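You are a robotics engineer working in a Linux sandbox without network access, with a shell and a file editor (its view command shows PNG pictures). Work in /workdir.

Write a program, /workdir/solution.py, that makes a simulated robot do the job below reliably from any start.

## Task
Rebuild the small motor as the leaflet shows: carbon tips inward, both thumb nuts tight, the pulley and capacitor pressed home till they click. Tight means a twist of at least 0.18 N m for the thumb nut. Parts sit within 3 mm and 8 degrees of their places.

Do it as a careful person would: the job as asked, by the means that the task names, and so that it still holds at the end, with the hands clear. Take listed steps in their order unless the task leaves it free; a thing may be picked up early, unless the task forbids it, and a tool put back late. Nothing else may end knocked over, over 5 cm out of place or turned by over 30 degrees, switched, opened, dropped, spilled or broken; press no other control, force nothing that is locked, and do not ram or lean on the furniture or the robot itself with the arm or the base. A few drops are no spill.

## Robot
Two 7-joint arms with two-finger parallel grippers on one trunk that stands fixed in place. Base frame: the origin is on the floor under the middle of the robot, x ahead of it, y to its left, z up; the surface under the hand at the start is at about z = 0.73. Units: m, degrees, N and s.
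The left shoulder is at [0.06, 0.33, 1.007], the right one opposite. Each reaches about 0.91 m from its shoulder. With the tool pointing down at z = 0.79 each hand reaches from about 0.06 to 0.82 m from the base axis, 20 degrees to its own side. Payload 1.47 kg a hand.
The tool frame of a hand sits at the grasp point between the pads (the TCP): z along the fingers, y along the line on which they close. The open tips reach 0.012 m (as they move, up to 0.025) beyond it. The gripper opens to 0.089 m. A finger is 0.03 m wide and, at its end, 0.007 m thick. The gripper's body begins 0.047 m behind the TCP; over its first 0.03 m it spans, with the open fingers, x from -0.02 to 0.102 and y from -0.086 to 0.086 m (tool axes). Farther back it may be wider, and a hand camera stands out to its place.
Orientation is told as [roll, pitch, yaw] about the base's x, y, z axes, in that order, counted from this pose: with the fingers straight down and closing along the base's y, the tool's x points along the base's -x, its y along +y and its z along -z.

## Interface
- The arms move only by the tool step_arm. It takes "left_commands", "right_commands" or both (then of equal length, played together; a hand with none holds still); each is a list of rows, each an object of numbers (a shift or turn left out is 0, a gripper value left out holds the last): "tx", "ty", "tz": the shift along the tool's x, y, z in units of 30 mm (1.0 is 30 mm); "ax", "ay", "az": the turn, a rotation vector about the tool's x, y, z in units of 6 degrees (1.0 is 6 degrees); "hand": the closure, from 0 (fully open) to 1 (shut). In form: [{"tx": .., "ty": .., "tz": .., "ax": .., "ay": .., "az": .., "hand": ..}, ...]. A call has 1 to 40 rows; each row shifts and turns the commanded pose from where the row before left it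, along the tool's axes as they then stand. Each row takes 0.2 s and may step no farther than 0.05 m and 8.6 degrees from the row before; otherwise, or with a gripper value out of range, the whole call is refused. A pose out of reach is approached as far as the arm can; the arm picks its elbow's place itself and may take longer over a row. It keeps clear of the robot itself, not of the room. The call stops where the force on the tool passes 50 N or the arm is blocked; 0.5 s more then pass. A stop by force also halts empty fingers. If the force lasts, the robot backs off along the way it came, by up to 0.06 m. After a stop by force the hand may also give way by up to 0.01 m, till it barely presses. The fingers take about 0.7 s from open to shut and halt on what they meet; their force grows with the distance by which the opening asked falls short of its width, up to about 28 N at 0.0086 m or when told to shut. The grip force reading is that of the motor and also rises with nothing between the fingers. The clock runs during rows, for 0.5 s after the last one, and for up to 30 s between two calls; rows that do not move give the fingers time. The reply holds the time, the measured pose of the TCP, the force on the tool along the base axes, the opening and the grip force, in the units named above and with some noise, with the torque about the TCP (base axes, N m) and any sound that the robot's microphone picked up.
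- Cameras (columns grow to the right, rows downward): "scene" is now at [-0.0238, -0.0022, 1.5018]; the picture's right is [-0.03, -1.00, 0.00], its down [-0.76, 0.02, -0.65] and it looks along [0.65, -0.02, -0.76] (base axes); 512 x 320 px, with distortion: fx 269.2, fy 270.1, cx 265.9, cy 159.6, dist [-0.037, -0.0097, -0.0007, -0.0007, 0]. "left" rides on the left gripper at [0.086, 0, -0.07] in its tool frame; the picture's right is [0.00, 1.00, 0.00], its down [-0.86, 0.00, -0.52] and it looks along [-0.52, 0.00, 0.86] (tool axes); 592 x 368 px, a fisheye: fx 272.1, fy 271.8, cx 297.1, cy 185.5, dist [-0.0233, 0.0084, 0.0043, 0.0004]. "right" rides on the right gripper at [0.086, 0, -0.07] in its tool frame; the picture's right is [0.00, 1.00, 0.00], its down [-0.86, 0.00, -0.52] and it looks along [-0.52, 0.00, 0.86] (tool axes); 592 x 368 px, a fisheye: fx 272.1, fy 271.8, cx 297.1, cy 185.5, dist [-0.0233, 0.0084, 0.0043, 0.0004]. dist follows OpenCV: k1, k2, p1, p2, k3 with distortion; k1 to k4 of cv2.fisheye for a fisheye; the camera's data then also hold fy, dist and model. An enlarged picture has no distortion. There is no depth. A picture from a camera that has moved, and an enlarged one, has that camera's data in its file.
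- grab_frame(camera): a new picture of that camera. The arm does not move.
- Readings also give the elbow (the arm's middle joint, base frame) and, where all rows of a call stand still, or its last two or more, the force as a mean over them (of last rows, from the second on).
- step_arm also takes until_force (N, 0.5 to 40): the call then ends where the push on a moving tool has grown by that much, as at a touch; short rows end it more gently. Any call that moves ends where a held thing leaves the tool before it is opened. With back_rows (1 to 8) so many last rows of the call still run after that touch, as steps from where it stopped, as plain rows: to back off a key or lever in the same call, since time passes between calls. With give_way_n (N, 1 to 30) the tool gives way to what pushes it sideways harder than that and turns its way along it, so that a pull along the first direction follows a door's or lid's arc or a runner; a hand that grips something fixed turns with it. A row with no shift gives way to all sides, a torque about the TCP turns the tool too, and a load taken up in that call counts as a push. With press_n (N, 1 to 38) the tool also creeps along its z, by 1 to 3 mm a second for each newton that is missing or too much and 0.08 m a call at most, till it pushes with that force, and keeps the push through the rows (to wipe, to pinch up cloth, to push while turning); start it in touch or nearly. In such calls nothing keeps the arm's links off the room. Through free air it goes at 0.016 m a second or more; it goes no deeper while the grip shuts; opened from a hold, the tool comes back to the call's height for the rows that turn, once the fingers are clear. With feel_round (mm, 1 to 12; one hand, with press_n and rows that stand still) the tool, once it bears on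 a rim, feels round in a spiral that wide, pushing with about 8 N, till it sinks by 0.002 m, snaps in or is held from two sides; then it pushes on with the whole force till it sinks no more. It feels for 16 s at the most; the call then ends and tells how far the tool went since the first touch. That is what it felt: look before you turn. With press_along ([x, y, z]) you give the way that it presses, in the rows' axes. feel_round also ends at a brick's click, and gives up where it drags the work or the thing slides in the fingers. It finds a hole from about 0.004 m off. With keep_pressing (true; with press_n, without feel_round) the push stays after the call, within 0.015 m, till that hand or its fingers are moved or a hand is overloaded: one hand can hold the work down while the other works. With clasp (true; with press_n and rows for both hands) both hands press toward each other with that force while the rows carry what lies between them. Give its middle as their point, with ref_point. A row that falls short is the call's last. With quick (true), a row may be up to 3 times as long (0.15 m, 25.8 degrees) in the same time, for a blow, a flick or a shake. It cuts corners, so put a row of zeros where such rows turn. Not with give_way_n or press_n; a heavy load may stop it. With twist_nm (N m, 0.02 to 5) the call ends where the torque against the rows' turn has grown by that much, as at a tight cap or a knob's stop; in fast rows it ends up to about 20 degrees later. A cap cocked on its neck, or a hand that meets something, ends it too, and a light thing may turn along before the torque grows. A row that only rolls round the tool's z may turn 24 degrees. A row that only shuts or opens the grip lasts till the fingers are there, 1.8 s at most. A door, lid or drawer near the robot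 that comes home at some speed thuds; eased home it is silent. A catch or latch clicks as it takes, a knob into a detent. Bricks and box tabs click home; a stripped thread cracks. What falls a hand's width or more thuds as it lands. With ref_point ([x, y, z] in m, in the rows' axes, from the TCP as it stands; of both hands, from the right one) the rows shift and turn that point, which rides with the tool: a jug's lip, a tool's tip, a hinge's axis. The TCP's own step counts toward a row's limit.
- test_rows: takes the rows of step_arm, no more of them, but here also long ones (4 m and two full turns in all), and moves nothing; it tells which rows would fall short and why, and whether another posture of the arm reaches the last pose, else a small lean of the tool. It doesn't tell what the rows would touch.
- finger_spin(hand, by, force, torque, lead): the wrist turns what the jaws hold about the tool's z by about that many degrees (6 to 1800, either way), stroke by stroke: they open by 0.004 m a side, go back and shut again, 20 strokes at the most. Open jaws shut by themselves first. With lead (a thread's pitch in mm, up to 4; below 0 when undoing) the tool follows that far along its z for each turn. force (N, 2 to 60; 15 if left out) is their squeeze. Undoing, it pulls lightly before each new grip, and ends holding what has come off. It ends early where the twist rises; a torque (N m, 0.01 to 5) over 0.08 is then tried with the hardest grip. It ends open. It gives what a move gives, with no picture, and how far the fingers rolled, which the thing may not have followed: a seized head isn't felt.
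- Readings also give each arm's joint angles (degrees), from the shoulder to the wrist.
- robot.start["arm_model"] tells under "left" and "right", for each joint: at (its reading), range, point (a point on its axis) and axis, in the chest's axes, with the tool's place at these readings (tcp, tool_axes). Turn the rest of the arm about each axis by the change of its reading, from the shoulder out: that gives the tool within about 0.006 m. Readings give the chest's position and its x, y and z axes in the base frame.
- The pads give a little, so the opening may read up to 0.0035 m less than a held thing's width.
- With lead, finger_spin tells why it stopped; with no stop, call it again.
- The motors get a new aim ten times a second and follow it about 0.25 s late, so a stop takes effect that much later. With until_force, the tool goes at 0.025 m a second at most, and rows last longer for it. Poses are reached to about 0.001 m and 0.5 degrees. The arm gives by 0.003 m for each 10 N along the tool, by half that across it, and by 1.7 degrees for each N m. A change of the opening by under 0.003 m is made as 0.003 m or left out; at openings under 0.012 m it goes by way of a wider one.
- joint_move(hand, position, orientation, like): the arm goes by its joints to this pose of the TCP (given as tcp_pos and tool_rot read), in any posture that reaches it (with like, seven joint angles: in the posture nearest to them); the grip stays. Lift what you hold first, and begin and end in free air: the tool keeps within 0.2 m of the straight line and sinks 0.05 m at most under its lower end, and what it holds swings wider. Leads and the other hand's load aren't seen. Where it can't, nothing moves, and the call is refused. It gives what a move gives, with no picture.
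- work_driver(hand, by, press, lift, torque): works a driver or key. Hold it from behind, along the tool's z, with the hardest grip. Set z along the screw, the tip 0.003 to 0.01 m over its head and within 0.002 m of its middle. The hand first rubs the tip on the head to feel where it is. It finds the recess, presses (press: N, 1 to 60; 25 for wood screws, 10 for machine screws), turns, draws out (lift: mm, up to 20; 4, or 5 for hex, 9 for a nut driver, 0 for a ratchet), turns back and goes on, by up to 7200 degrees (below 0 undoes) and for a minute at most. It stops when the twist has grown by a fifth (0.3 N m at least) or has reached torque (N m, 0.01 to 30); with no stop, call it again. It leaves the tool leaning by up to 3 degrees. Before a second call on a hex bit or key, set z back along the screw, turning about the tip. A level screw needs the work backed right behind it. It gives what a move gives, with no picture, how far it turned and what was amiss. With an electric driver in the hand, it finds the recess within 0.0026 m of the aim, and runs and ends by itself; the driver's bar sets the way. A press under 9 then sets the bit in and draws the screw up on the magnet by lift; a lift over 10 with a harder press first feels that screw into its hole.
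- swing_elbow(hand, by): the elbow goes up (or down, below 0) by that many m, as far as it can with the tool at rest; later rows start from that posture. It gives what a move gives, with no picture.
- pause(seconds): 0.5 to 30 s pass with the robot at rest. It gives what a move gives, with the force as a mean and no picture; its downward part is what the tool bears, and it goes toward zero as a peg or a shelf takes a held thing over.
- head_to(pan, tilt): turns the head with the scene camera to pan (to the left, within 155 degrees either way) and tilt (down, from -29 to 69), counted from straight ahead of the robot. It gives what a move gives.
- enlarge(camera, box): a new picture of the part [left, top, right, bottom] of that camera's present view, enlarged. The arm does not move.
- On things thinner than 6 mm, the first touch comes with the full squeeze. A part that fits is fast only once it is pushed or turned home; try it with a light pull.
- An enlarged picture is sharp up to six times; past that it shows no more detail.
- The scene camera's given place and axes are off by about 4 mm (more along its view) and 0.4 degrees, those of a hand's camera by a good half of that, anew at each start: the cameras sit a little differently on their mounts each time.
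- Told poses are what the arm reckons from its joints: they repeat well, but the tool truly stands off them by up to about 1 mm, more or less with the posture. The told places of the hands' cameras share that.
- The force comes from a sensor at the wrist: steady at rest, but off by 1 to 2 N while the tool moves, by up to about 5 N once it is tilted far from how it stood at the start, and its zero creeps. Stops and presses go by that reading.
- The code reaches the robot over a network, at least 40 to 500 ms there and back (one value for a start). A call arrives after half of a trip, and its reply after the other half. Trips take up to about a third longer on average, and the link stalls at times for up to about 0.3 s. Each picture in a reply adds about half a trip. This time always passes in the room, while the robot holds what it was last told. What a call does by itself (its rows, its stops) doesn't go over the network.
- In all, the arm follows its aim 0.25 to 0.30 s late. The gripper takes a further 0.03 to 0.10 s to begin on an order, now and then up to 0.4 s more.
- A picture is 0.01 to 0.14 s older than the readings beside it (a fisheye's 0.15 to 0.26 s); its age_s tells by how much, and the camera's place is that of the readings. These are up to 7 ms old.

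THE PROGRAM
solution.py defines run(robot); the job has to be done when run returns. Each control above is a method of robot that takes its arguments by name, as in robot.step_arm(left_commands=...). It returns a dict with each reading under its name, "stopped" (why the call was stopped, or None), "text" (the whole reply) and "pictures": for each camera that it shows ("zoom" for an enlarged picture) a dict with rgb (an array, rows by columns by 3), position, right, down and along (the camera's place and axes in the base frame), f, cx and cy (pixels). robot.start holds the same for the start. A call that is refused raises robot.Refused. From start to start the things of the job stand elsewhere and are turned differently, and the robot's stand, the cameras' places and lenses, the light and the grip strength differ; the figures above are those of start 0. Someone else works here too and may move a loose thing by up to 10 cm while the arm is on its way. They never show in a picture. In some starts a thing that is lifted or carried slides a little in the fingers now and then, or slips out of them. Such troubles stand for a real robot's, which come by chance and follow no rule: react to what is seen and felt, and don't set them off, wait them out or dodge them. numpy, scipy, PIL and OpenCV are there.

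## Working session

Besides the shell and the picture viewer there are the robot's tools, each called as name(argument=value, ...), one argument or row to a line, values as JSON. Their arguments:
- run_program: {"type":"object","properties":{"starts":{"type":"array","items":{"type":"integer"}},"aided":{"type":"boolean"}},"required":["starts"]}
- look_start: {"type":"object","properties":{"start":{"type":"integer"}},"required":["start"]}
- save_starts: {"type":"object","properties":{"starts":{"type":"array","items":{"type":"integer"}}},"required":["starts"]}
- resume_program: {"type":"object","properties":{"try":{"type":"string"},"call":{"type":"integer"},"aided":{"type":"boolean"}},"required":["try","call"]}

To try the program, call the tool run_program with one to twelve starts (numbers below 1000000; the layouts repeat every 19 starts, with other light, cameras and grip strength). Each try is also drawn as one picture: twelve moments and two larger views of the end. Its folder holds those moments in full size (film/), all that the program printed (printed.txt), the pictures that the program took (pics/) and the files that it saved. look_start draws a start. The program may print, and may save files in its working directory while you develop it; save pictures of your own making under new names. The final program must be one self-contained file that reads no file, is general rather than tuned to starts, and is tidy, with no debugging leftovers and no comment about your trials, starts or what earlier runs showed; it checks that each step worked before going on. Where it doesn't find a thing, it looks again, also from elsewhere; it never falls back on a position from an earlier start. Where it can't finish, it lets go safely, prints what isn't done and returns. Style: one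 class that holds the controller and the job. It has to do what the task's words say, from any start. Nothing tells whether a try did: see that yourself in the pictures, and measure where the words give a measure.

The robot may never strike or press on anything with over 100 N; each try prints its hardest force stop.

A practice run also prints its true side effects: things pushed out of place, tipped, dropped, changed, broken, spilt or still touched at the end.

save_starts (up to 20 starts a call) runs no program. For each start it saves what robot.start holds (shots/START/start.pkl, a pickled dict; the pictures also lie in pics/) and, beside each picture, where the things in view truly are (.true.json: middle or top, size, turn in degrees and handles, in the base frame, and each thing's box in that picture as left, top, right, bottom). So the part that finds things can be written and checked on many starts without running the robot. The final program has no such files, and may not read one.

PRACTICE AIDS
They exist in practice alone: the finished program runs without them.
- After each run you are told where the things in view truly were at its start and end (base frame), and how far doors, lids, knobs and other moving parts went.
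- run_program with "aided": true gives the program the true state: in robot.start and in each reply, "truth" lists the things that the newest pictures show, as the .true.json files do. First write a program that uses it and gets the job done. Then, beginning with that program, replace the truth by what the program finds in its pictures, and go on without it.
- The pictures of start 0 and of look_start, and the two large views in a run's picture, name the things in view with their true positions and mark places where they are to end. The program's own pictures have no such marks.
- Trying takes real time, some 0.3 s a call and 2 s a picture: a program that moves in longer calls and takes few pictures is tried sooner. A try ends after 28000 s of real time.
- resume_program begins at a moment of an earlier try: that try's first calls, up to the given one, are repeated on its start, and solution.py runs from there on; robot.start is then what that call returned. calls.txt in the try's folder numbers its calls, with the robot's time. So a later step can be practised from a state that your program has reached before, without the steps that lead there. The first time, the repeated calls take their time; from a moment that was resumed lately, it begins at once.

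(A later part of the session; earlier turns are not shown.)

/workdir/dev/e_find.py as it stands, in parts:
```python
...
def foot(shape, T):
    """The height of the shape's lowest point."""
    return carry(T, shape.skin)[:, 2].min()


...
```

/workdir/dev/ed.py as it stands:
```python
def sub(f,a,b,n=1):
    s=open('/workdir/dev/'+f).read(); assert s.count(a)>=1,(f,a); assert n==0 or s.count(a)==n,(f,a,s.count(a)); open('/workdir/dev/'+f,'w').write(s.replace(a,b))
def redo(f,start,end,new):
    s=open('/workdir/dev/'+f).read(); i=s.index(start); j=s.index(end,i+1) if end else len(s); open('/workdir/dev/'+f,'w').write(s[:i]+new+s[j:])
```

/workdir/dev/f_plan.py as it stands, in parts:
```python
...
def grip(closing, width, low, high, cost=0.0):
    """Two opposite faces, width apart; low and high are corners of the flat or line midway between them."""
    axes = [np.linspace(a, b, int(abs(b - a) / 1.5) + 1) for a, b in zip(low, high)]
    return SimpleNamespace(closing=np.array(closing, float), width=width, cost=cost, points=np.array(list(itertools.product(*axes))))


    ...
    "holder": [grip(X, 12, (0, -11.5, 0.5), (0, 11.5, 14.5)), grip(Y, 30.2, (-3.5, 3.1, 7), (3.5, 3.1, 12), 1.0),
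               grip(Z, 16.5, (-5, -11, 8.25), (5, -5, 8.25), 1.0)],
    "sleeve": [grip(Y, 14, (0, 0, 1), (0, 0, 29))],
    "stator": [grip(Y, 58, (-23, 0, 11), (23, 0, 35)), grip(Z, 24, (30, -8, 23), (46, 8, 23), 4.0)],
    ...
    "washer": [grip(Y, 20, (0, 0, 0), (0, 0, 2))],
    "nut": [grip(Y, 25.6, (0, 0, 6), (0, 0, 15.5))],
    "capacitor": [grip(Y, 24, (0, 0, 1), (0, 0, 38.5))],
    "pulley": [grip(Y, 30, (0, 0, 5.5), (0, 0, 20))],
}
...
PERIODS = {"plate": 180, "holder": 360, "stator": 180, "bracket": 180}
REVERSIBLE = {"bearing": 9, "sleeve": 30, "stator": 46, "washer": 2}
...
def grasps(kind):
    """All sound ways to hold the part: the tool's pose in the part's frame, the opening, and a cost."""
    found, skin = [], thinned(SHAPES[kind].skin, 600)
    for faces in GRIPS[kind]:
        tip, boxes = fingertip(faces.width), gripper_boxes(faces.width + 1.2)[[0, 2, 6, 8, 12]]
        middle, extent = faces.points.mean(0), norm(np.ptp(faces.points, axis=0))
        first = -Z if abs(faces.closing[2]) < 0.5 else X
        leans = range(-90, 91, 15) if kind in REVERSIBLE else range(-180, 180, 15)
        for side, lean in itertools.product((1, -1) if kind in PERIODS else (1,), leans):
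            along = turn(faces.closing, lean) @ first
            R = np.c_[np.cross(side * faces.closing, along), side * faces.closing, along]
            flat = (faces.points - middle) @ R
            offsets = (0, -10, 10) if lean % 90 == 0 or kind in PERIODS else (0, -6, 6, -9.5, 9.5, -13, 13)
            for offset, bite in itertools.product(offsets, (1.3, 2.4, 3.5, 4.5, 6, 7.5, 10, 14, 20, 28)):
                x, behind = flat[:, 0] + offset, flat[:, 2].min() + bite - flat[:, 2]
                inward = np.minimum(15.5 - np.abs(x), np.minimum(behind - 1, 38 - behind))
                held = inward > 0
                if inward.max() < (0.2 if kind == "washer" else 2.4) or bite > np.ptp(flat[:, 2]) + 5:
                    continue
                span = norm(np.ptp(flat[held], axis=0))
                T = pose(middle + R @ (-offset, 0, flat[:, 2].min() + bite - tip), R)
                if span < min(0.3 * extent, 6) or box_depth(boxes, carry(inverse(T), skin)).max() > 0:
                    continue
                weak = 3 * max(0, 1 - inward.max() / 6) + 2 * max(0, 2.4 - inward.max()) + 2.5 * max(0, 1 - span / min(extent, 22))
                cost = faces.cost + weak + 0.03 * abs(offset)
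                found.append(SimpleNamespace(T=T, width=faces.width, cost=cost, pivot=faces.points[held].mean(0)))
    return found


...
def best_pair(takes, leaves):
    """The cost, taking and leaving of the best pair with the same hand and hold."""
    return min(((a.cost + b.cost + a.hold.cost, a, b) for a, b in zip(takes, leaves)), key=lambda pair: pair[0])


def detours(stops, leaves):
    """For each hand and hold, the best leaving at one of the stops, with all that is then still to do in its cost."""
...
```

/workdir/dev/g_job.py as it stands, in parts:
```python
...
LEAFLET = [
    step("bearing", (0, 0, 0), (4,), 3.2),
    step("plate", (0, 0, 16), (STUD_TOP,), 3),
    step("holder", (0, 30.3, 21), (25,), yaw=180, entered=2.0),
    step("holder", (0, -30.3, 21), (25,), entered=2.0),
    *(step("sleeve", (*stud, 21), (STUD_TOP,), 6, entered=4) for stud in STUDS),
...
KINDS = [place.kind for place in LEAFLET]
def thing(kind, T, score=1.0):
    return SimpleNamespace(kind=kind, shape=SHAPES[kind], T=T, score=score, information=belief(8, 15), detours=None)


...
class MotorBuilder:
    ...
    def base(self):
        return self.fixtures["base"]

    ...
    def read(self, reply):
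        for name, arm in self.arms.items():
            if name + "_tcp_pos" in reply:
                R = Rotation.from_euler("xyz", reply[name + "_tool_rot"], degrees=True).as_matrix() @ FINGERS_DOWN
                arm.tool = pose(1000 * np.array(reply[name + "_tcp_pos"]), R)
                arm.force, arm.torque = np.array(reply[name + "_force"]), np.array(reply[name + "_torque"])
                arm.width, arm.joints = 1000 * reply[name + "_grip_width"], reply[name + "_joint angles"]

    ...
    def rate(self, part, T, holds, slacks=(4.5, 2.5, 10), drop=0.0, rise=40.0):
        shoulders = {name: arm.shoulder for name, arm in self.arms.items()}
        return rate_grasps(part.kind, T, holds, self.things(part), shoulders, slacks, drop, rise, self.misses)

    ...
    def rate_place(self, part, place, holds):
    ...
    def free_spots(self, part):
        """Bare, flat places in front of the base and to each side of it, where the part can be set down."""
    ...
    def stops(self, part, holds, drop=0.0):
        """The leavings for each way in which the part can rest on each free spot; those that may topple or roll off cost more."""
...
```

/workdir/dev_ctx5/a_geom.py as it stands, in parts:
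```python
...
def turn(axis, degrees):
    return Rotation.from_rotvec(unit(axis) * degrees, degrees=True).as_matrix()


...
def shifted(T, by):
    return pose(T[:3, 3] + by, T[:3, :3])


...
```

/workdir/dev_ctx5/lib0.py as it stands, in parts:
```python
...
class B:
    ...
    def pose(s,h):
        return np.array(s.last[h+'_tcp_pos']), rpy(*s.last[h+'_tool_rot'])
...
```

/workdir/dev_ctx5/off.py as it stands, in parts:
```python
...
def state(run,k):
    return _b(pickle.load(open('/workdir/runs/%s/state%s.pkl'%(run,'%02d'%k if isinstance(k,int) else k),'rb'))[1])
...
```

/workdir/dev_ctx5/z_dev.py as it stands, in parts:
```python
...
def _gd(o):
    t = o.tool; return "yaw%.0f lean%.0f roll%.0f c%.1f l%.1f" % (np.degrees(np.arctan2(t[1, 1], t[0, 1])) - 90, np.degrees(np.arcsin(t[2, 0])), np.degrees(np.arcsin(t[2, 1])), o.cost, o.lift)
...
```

View /tmp/m.png

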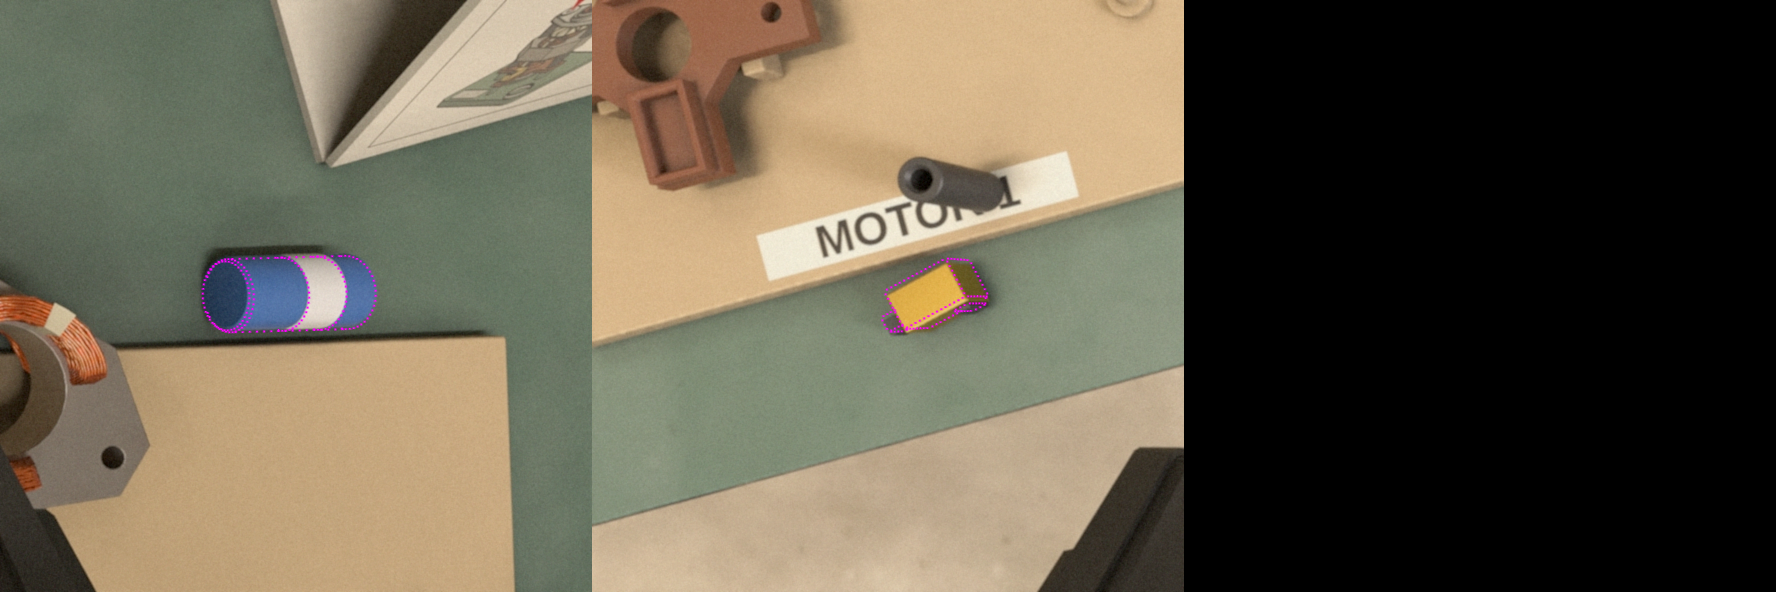

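```bash
cd /workdir && python - <<'E'
exec(open('/workdir/dev/ed.py').read())
sub('f_plan.py','''grip(Z, 16.5, (-5, -11, 8.25), (5, -5, 8.25), 1.0)],''','''grip(Z, 16.5, (-5, -11, 8.25), (5, -5, 8.25), 1.0), grip(Z, 14.5, (-5.5, 0, 7.4), (5.5, 11.5, 7.4), 1.0)],''')
sub('f_plan.py','''"sleeve": [grip(Y, 14, (0, 0, 1), (0, 0, 29))],''','''"sleeve": [grip(Y, 14, (0, 0, 1), (0, 0, 29)), grip(Z, 30, (-5, -5, 15), (5, 5, 15), 1.0)],''')
sub('f_plan.py','''"nut": [grip(Y, 25.6, (0, 0, 6), (0, 0, 15.5))],''','''"nut": [grip(Y, 25.6, (0, 0, 6), (0, 0, 15.5)), grip(Z, 16, (-5, -5, 8), (5, 5, 8), 1.0)],''')
sub('f_plan.py','''"capacitor": [grip(Y, 24, (0, 0, 1), (0, 0, 38.5))],''','''"capacitor": [grip(Y, 24, (0, 0, 1), (0, 0, 38.5)), grip(Z, 42, (-7, -7, 21), (7, 7, 21), 1.0)],''')
sub('f_plan.py','''"pulley": [grip(Y, 30, (0, 0, 5.5), (0, 0, 20))],''','''"pulley": [grip(Y, 30, (0, 0, 5.5), (0, 0, 20)), grip(Z, 20, (-6, -6, 10), (6, 6, 10), 1.0)],''')
sub('f_plan.py','''        first = -Z if abs(faces.closing[2]) < 0.5 else X
        leans = range(-90, 91, 15) if kind in REVERSIBLE else range(-180, 180, 15)
        for side, lean in itertools.product((1, -1) if kind in PERIODS else (1,), leans):
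            along = turn(faces.closing, lean) @ first
''','''        endwise, keyed = abs(faces.closing[2]) > 0.5, kind in PERIODS
        leans = (0,) if endwise and not keyed else range(-90, 91, 15) if kind in REVERSIBLE else range(-180, 180, 15)
        for side, lean in itertools.product((1, -1) if keyed or endwise else (1,), leans):
            along = turn(faces.closing, lean) @ (X if endwise else -Z)
''')
sub('f_plan.py','if lean % 90 == 0 or kind in PERIODS else','if lean % 90 == 0 or keyed else')
E
cat > /tmp/t9.py <<'E'
exec(open('/workdir/dev/off.py').read())
def L(*a): pass
run=sys.argv[1]
for k in map(int,sys.argv[2:]):
    b=state(run,0); place=LEAFLET[k]
    b.built=[thing(q.kind,b.base.T@q.local) for q in LEAFLET[:k]]
    early=set(KINDS[:k])-set(KINDS[k:]); b.loose=[q for q in b.loose if q.kind not in early]
    p=[q for q in b.loose if q.kind==place.kind][0]; t0=time.process_time()
    holds=grasps(p.kind); leaves=b.rate_place(p,place,holds); t1=time.process_time(); D=detours(b.stops(p,holds),leaves); t2=time.process_time()
    lv=min(leaves,key=lambda o:o.cost+o.hold.cost)
    spot=b.free_spots(p)[0]; out=[]
    for R,_ in p.shape.rests:
        row=[]
        for yaw in (0,50,100,200):
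            R2=turn(Z,yaw)@R; T=pose(spot-R2@p.shape.middle,R2); T=shifted(T,(spot[2]-foot(p.shape,T))*Z); takes=b.rate(p,T,holds)
            row.append('%.0f/%.0f'%(best_pair(takes,leaves)[0],best_pair(takes,D)[0]))
        out.append(' '.join(row))
    print(k,p.kind,len(holds),'%.1fs %.0fs'%(t1-t0,t2-t1),_gd(lv),' | '.join(out),flush=True)
E
(python /tmp/t9.py 020_start18 0 1 2 3 4 6 7 8 > /tmp/a.txt 2>&1 &) ; python /tmp/t9.py 020_start18 10 11 12 14 15 17 18; python /tmp/t6.py 83 56 | grep -a "take\|inf"; cat /tmp/a.txt
```

```text
10 fan 612 0.9s 2s yaw-240 lean15 roll0 c0.2 l0.0 2/9 2/9 2/9 2/9 | inf/inf inf/inf inf/inf inf/inf
11 bracket 1000 1.5s 3s yaw90 lean15 roll0 c0.6 l0.0 2/8 2/8 3/9 2/8 | inf/inf inf/inf inf/inf inf/inf
12 washer 257 0.2s 0s yaw-225 lean-0 roll0 c2.2 l4.6 inf/inf inf/inf inf/inf inf/inf
14 bearing 276 0.1s 0s yaw-195 lean-0 roll-0 c1.6 l3.2 4/10 4/10 4/10 4/10
15 nut 606 0.6s 5s yaw-225 lean-0 roll0 c0.8 l0.0 5/8 5/8 5/8 5/8 | inf/inf inf/inf inf/inf inf/inf | inf/inf inf/inf inf/inf inf/inf
17 capacitor 658 0.7s 7s yaw-150 lean30 roll-0 c0.3 l0.0 1/6 1/6 1/6 1/6 | inf/11 inf/11 inf/11 inf/11 | inf/9 7/9 3/8 3/8
18 pulley 612 0.7s 7s yaw-240 lean30 roll0 c0.4 l0.0 2/6 2/6 2/6 2/6 | inf/13 inf/13 inf/13 inf/13 | inf/8 4/8 3/8 3/8
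take 12 {42: 12}
[(384, 'inf', '1'), (353, '2', 'inf'), (468, '6', '6'), (353, '2', '3'), (463, '5', '6'), (224, 'inf', '1'), (143, 'inf', '3'), (230, 'inf', '6'), (143, 'inf', '5'), (230, 'inf', '6'), (195, 'inf', '1'), (123, '2', '5'), (216, 'inf', '3'), (123, '2', '3'), (218, '2', '3')]
take 64 {30.2: 50, 14.5: 14}
[(461, 'inf', '3'), (447, 'inf', '3'), (461, 'inf', '3'), (459, 'inf', '4'), (400, 'inf', 'inf'), (368, 'inf', 'inf'), (396, 'inf', 'inf'), (355, 'inf', 'inf'), (404, '2', 'inf'), (368, '3', 'inf'), (392, '3', 'inf'), (355, '2', 'inf'), (455, 'inf', 'inf'), (415, 'inf', 'inf'), (447, 'inf', 'inf'), (410, 'inf', 'inf'), (801, 'inf', '5'), (825, '9', 'inf'), (791, '9', '4'), (814, 'inf', '5'), (209, 'inf', '3'), (202, 'inf', '3'), (209, 'inf', '3'), (206, 'inf', '4')]
0 bearing 276 0.3s 1s yaw-180 lean45 roll-0 c2.6 l2.7 7/14 7/14 7/14 7/14
1 plate 1666 1.5s 3s yaw-180 lean30 roll-0 c0.8 l0.0 5/13 5/13 4/12 6/12 | inf/inf inf/inf inf/inf inf/inf
2 holder 2948 1.1s 11s yaw-180 lean60 roll-0 c1.7 l0.0 6/10 5/10 5/9 6/10 | inf/21 inf/14 inf/14 inf/18 | inf/21 inf/14 inf/14 inf/18 | inf/12 inf/18 inf/17 inf/19 | 5/10 inf/10 inf/10 inf/10
3 holder 2948 0.1s 11s yaw-180 lean15 roll-0 c0.1 l0.0 1/6 inf/7 inf/6 3/7 | inf/25 inf/19 inf/18 inf/22 | inf/25 inf/19 inf/18 inf/22 | inf/17 inf/23 inf/22 inf/24 | inf/9 inf/15 inf/15 inf/15
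4 sleeve 349 1.8s 2s yaw-225 lean30 roll0 c1.0 l0.4 2/8 2/8 2/8 2/8 | 7/14 7/14 8/14 7/14
Traceback (most recent call last):
  File "/tmp/t9.py", line 8, in <module>
    p=[q for q in b.loose if q.kind==place.kind][0]; t0=time.process_time()
      ~~~~~~~~~~~~~~~~~~~~~~~~~~~~~~~~~~~~~~~~~~^^^
IndexError: list index out of range
```

```bash
cd /workdir; wc -l dev/*.py; ls runs | tail -30
```

```text
    78 dev/a_geom.py
   166 dev/b_shapes.py
   215 dev/c_vision.py
   156 dev/d_parts.py
    31 dev/dims.py
    67 dev/dims2.py
    33 dev/ds.py
    24 dev/dv.py
   315 dev/e_find.py
     4 dev/ed.py
   287 dev/f_plan.py
   790 dev/g_job.py
    58 dev/lib0.py
    10 dev/mk.py
    54 dev/models_p.py
    12 dev/mont.py
    32 dev/off.py
    21 dev/rect.py
    18 dev/show.py
    13 dev/tr.py
    15 dev/tru.py
    10 dev/tt.py
   126 dev/z_dev.py
  2535 total
009_start0
009_start12
009_start13
009_start14
009_start15
009_start16
009_start17
009_start18
009_start7
010_start0
011_start0
012_start0
013_start0
014_start19
014_start20
014_start21
014_start22
014_start26
014_start28
014_start30
014_start37
015_start0
016_start0
017_start0
018_start0
019_start0
020_start1
020_start18
020_start2
020_start9
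```

```bash
cd /workdir; cat dev/a_geom.py dev/d_parts.py
```

```text
import contextlib
import functools
import itertools
from types import SimpleNamespace

import cv2
import numpy as np
from scipy import ndimage, optimize
from scipy.spatial.transform import Rotation

X, Y, Z = np.eye(3)
FINGERS_DOWN = np.diag([-1.0, 1.0, -1.0])


# ---------------------------------------------------------------- geometry

def norm(v):
    return np.linalg.norm(v, axis=-1)


def unit(v):
    v = np.asarray(v, float)
    return v / np.maximum(norm(v), 1e-12)[..., None]


def turn(axis, degrees):
    return Rotation.from_rotvec(unit(axis) * degrees, degrees=True).as_matrix()


def rotvec(R):
    return Rotation.from_matrix(R).as_rotvec(degrees=True)


def angle_between(a, b):
    return np.degrees(np.arccos(np.clip(np.sum(unit(a) * unit(b), -1), -1, 1)))


def pose(position=(0, 0, 0), R=None):
    T = np.eye(4)
    T[:3, 3] = position
    if R is not None:
        T[:3, :3] = R
    return T


def inverse(T):
    return pose(-T[:3, :3].T @ T[:3, 3], T[:3, :3].T)


def carry(T, points):
    return np.asarray(points, float) @ T[:3, :3].T + T[:3, 3]


def shifted(T, by):
    return pose(T[:3, 3] + by, T[:3, :3])


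def nudged(T, step):
    """T shifted by step[:3] (mm) and turned about its origin by step[3:] (radians)."""
    return pose(T[:3, 3] + step[:3], Rotation.from_rotvec(step[3:]).as_matrix() @ T[:3, :3])


def difference(T, T0):
    """The step that nudges T0 to T."""
    return np.r_[T[:3, 3] - T0[:3, 3], np.radians(rotvec(T[:3, :3] @ T0[:3, :3].T))]


def aligning(a, b):
    """The least rotation that takes direction a to direction b."""
    axis = np.cross(unit(a), unit(b))
    if norm(axis) < 1e-9:
        axis = np.cross(a, X if abs(a[0]) < 0.9 else Y)
    return turn(axis, angle_between(a, b))


def tool_frame(yaw, lean):
    """Fingers down, then leant towards the camera's side by lean, then turned by yaw."""
    return turn(Z, yaw) @ turn(Y, lean) @ FINGERS_DOWN
# ---------------------------------------------------------------- the things of the job
# Each part has its origin in the middle of its underside and z up, as it sits in the motor.
# The base and the boards have theirs in the middle of the upper face, x to the right and y to the back.

STUDS = ((-40, 0), (40, 0))
STUD_TOP = 124.6
TABLE = 730.0
CLIP = (56, -42)


def base_features():
    f = solid(quartered([(74.45, 52), (67, 59.5)]), -12, 0) + contour(rectangle(-65.05, -14.95, -53.9, -31.75), 0)
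    f += patch(circle_points(8, (-55, -43), 6), 0, "paper") + patch(circle_points(8, (-25, -43), 6), 0, "paper")
    for z, s in itertools.product((0, -11.7), (1, -1)):
        f += line((-62, s * 59.5, z), (62, s * 59.5, z)) + line((s * 74.45, -47, z), (s * 74.45, 47, z))
    for k, (a, b) in enumerate(((1, 1), (-1, 1), (-1, -1), (1, -1))):
        f += rim(12.3, 0, (a * 62.15, b * 47.2), 90 * k, 90 * k + 90)
    f += cylinder(15.4, 0, 6, None, CLIP) + rim(12.75, 6, CLIP) + cylinder(20.7, 0, 4, None) + rim(15.45, 4)
    for stud, post in zip(STUDS, ((0, 41), (0, -41))):
        f += cylinder(7.95, 0, 15.8, None, stud) + cylinder(4.9, 0, 15.8, None, post)
        f += solid(circle_points(3, stud, 8), 16, STUD_TOP - 0.5) + rim(3, 107, stud) + rim(1.9, STUD_TOP, stud)
        f += flanks(3, 16, 60, stud) + flanks(3, 60, 107, stud) + flanks(3, 107, STUD_TOP - 1, stud)
    return f


def board_features(side):
    """A board with its pegs and rails; side is 1 for the left one and -1 for the right one."""
    f = solid(rectangle(-130, 130, -140, 140), -9, 0, "wood") + contour(rectangle(-55, 55, -134, -118), 0)
    for s, a in itertools.product((1, -1), (-1, 0)):
        f += line((130 * a, 140 * s, 0), (130 * a + 130, 140 * s, 0)) + line((130 * s, 140 * a, 0), (130 * s, 140 * a + 140, 0))
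    pegs = [(90 * side, 45, 2.5, 10), (90 * side, -10, 2.5, 10), (90 * side, -75, 7, 3), (90 * side, -75, 4.5, 12)]
    rails = [(-89, -55), (-41, -55)]
    if side < 0:
        pegs += [(-20, 87, 23, 38), (80, 87, 7, 4), (80, 87, 4.5, 11)]
        pegs += [(x, -50, r, h) for x in (-20, 30) for r, h in ((5.5, 8), (2.5, 16))]
        rails = [(16, 7), (68, 7)]
    for x, y, r, h in pegs:
        f += solid(circle_points(r, (x, y), 8), 0, h)
    for x, y in rails:
        f += solid(rectangle(x - 3, x + 3, y - 20, y + 20), 0, 8)
    return f


def leaflet_features():
    """A leaning card on its stand, with x to the back, y up and z along its width."""
    f = solid([(0, 0), (126, 270), (200, 0)], -210, 210, "paper")
    for a, b in itertools.pairwise((-210, -70, 70, 210)):
        f += line((0, 1, a), (0, 1, b)) + line((125, 269, a), (125, 269, b))
    for z, a in itertools.product((-210, 210), (0, 0.5)):
        f += line((125 * a, 269 * a, z), (125 * (a + 0.5), 269 * (a + 0.5), z))
    return f


def bearing_features():
    f = cylinder(14.97, 0.1, 8.9, "steel", lid="none", bevel=0.1)
    for z, normal in ((0.1, -1), (8.9, 1)):
        f += rim(12.44, z) + rim(7.73, z) + rim(5.17, z) + patch(circle_points(10.1), z, "red", normal)
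    return f


def plate_features():
    cross = quartered([(50, 11), (22, 11), (11, 22), (11, 46.05)])
    f = contour(cross, 0.1) + contour(cross, 4.9) + rim(12.45, 4.9) + rim(12.45, 0.1)
    for s, stud in zip((1, -1), STUDS):
        f += solid(rectangle(s * 12, s * 50, -11, 11), 0, 5, "brown") + solid(rectangle(-11, 11, s * 12, s * 46.05), 0, 5, "brown")
        f += solid([(s * 22, 11), (s * 11, 22), (s * 9, 9)], 0, 5) + solid([(s * 22, -11), (s * 11, -22), (s * 9, -9)], 0, 5)
        f += solid(rectangle(-9.3, 9.3, s * 15.2, s * 45.42), 5, 8.86, "brown") + rim(3.4, 4.9, stud) + rim(3.4, 0.1, stud)
        f += contour(rectangle(-9.39, 9.39, s * 15.24, s * 45.42), 8.86) + contour(rectangle(-7.4, 7.4, s * 16.9, s * 43.65), 8.86)
    return f


def holder_features():
    """The carbon tip points along +y."""
    f = block(rectangle(-5.92, 5.92, -11.8, 11.8), 0.2, 14.65, "brass") + block(rectangle(-3.54, 3.54, 12.2, 18.56), 6.68, 12.3, "black")
    return f + solid(rectangle(-5.05, 5.05, -10.75, -5.05), 15, 16.8, "black") + contour(rectangle(-5.05, 5.05, -10.75, -5.05), 16.8)


def sleeve_features():
    return cylinder(6.98, 0.05, 29.95, "black", bevel=0.16) + rim(4.46, 0.05) + rim(4.46, 29.95)


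def stator_features():
    core = quartered([(47.85, 8.92), (23.85, 28.93)])
    f = solid(core, 11, 35) + contour(core, 11.13) + contour(core, 34.87) + uprights(core, 11, 35)
    for z, normal in ((11.05, -1), (34.95, 1)):
        f += rim(20.15, z) + sum((rim(3.5, z, stud) + patch(circle_points(6.5, stud, 8), z, "iron", normal) for stud in STUDS), [])
    for s, (z0, z1, end) in itertools.product((1, -1), ((0, 11, -0.1), (35, 46, 46.1))):
        f += contour(rectangle(-3.2, 3.2, s * 21.2, s * 28.93), end)
        for k in (1, -1):
            f += solid([(0, s * 22), (0, s * 28.93), (k * 12, s * 26.5), (k * 19, s * 20.15), (k * 14, s * 15.5)], z0, z1, "copper")
    return f


def rotor_features():
    f = cylinder(5, 0.3, 8.2, None) + cylinder(7, 8.2, 19, None) + cylinder(10, 19, 35, "copper")
    f += solid(circle_points(14), 40, 50.5, "copper") + cylinder(19.5, 50.5, 75, "iron") + solid(circle_points(15), 75, 85, "copper")
    f += solid(circle_points(6.9, n=8), 85, 89) + rim(6.9, 89) + rim(17.25, 78) + solid(circle_points(4.95, n=8), 89, 139.5, "steel")
    return f + flanks(4.95, 89, 116) + flanks(4.95, 116, 139.5) + rim(4.95, 139.5) + rim(3.45, 141)


def fan_features():
    f = cylinder(27.1, 0.2, 1.4, "cream") + cylinder(9.05, 1.4, 10.6, "cream") + rim(5.25, 10.6) + rim(5.25, 0.2)
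    for a in range(0, 360, 30):
        R = turn(Z, a)
        f += solid(rectangle(9, 26.8, -0.5, 0.5) @ R[:2, :2].T, 1.4, 10.3)
        f += sum((line(R @ (10, y, 10), R @ (26, y, 10)) for y in (-0.75, 0.75)), [])
    return f


def bracket_features():
    flange = quartered([(50.85, 8.9), (12, 21.87)])
    f = solid(flange, 0, 8, "grey") + contour(flange, 0.1) + contour(flange, 7.9) + cylinder(19.85, 7.9, 13.1, "grey") + rim(16.33, 13.1)
    return f + sum((rim(3.5, z, stud) for stud in STUDS for z in (0.1, 7.9)), []) + rim(11.5, 0.1)


def washer_features():
    return cylinder(9.8, 0.05, 1.95, "steel") + rim(3.45, 0.05) + rim(3.45, 1.95)


def nut_features():
    return cylinder(7.4, 0.3, 6.25, "brass") + cylinder(12.63, 6.25, 15.9, "brass") + rim(3.45, 16) + rim(3.45, 0.2)


def capacitor_features():
    f = solid(circle_points(12.47), 0.5, 18.95, "blue") + solid(circle_points(12.47), 18.95, 31.15, "paper")
    f += solid(circle_points(12.47), 31.15, 41, "blue", "grey") + flanks(12.47, 1, 40.6)
    return f + sum((rim(r, z) for r, z in ((11.75, 0), (12.47, 1), (12.47, 18.95), (12.47, 31.15), (12.47, 40.6), (10.5, 42))), [])


def pulley_features():
    return cylinder(9, 0.2, 5.8, "black") + cylinder(14.87, 5.8, 19.7, "black", bevel=0.05) + rim(6, 0)


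# How a part can lie at rest, and after how many degrees about the upright it looks the same again.
UPRIGHT, OVERTURNED, LYING = np.eye(3), turn(X, 180), turn(Y, 90)
ROUND = 0

SHAPES = {
    "base": build(base_features(), 6),
    "left board": build(board_features(1), 20),
    "right board": build(board_features(-1), 20),
    "leaflet": build(leaflet_features(), 25),
    "bearing": build(bearing_features(), mark="red", rests=[(UPRIGHT, ROUND)]),
    "plate": build(plate_features(), mark="brown", rests=[(UPRIGHT, 180), (OVERTURNED, 180)]),
    "holder": build(holder_features(), 2, mark="brass",
                    rests=[(UPRIGHT, 360), (LYING, 360), (LYING.T, 360), (turn(X, 173), 360), (turn(X, 90), 360)]),
    "sleeve": build(sleeve_features(), mark="black", rests=[(UPRIGHT, ROUND), (LYING, 180)]),
    "stator": build(stator_features(), 4, mark="copper", rests=[(UPRIGHT, 180), (turn(X, 90), 180)]),
    "rotor": build(rotor_features(), 4, mark="copper", rests=[(UPRIGHT, ROUND), (LYING, 360)]),
    "fan": build(fan_features(), mark="cream", rests=[(UPRIGHT, 30), (OVERTURNED, 30)]),
    "bracket": build(bracket_features(), mark="grey", rests=[(UPRIGHT, 180), (OVERTURNED, 180)]),
    "washer": build(washer_features(), 2, mark="steel", rests=[(UPRIGHT, ROUND)]),
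    "nut": build(nut_features(), mark="brass", rests=[(UPRIGHT, ROUND), (OVERTURNED, ROUND), (LYING, 360)]),
    "capacitor": build(capacitor_features(), mark="blue", rests=[(UPRIGHT, ROUND), (OVERTURNED, ROUND), (LYING, 360)]),
    "pulley": build(pulley_features(), mark="black", rests=[(UPRIGHT, ROUND), (OVERTURNED, ROUND), (LYING, 360)]),
}
```

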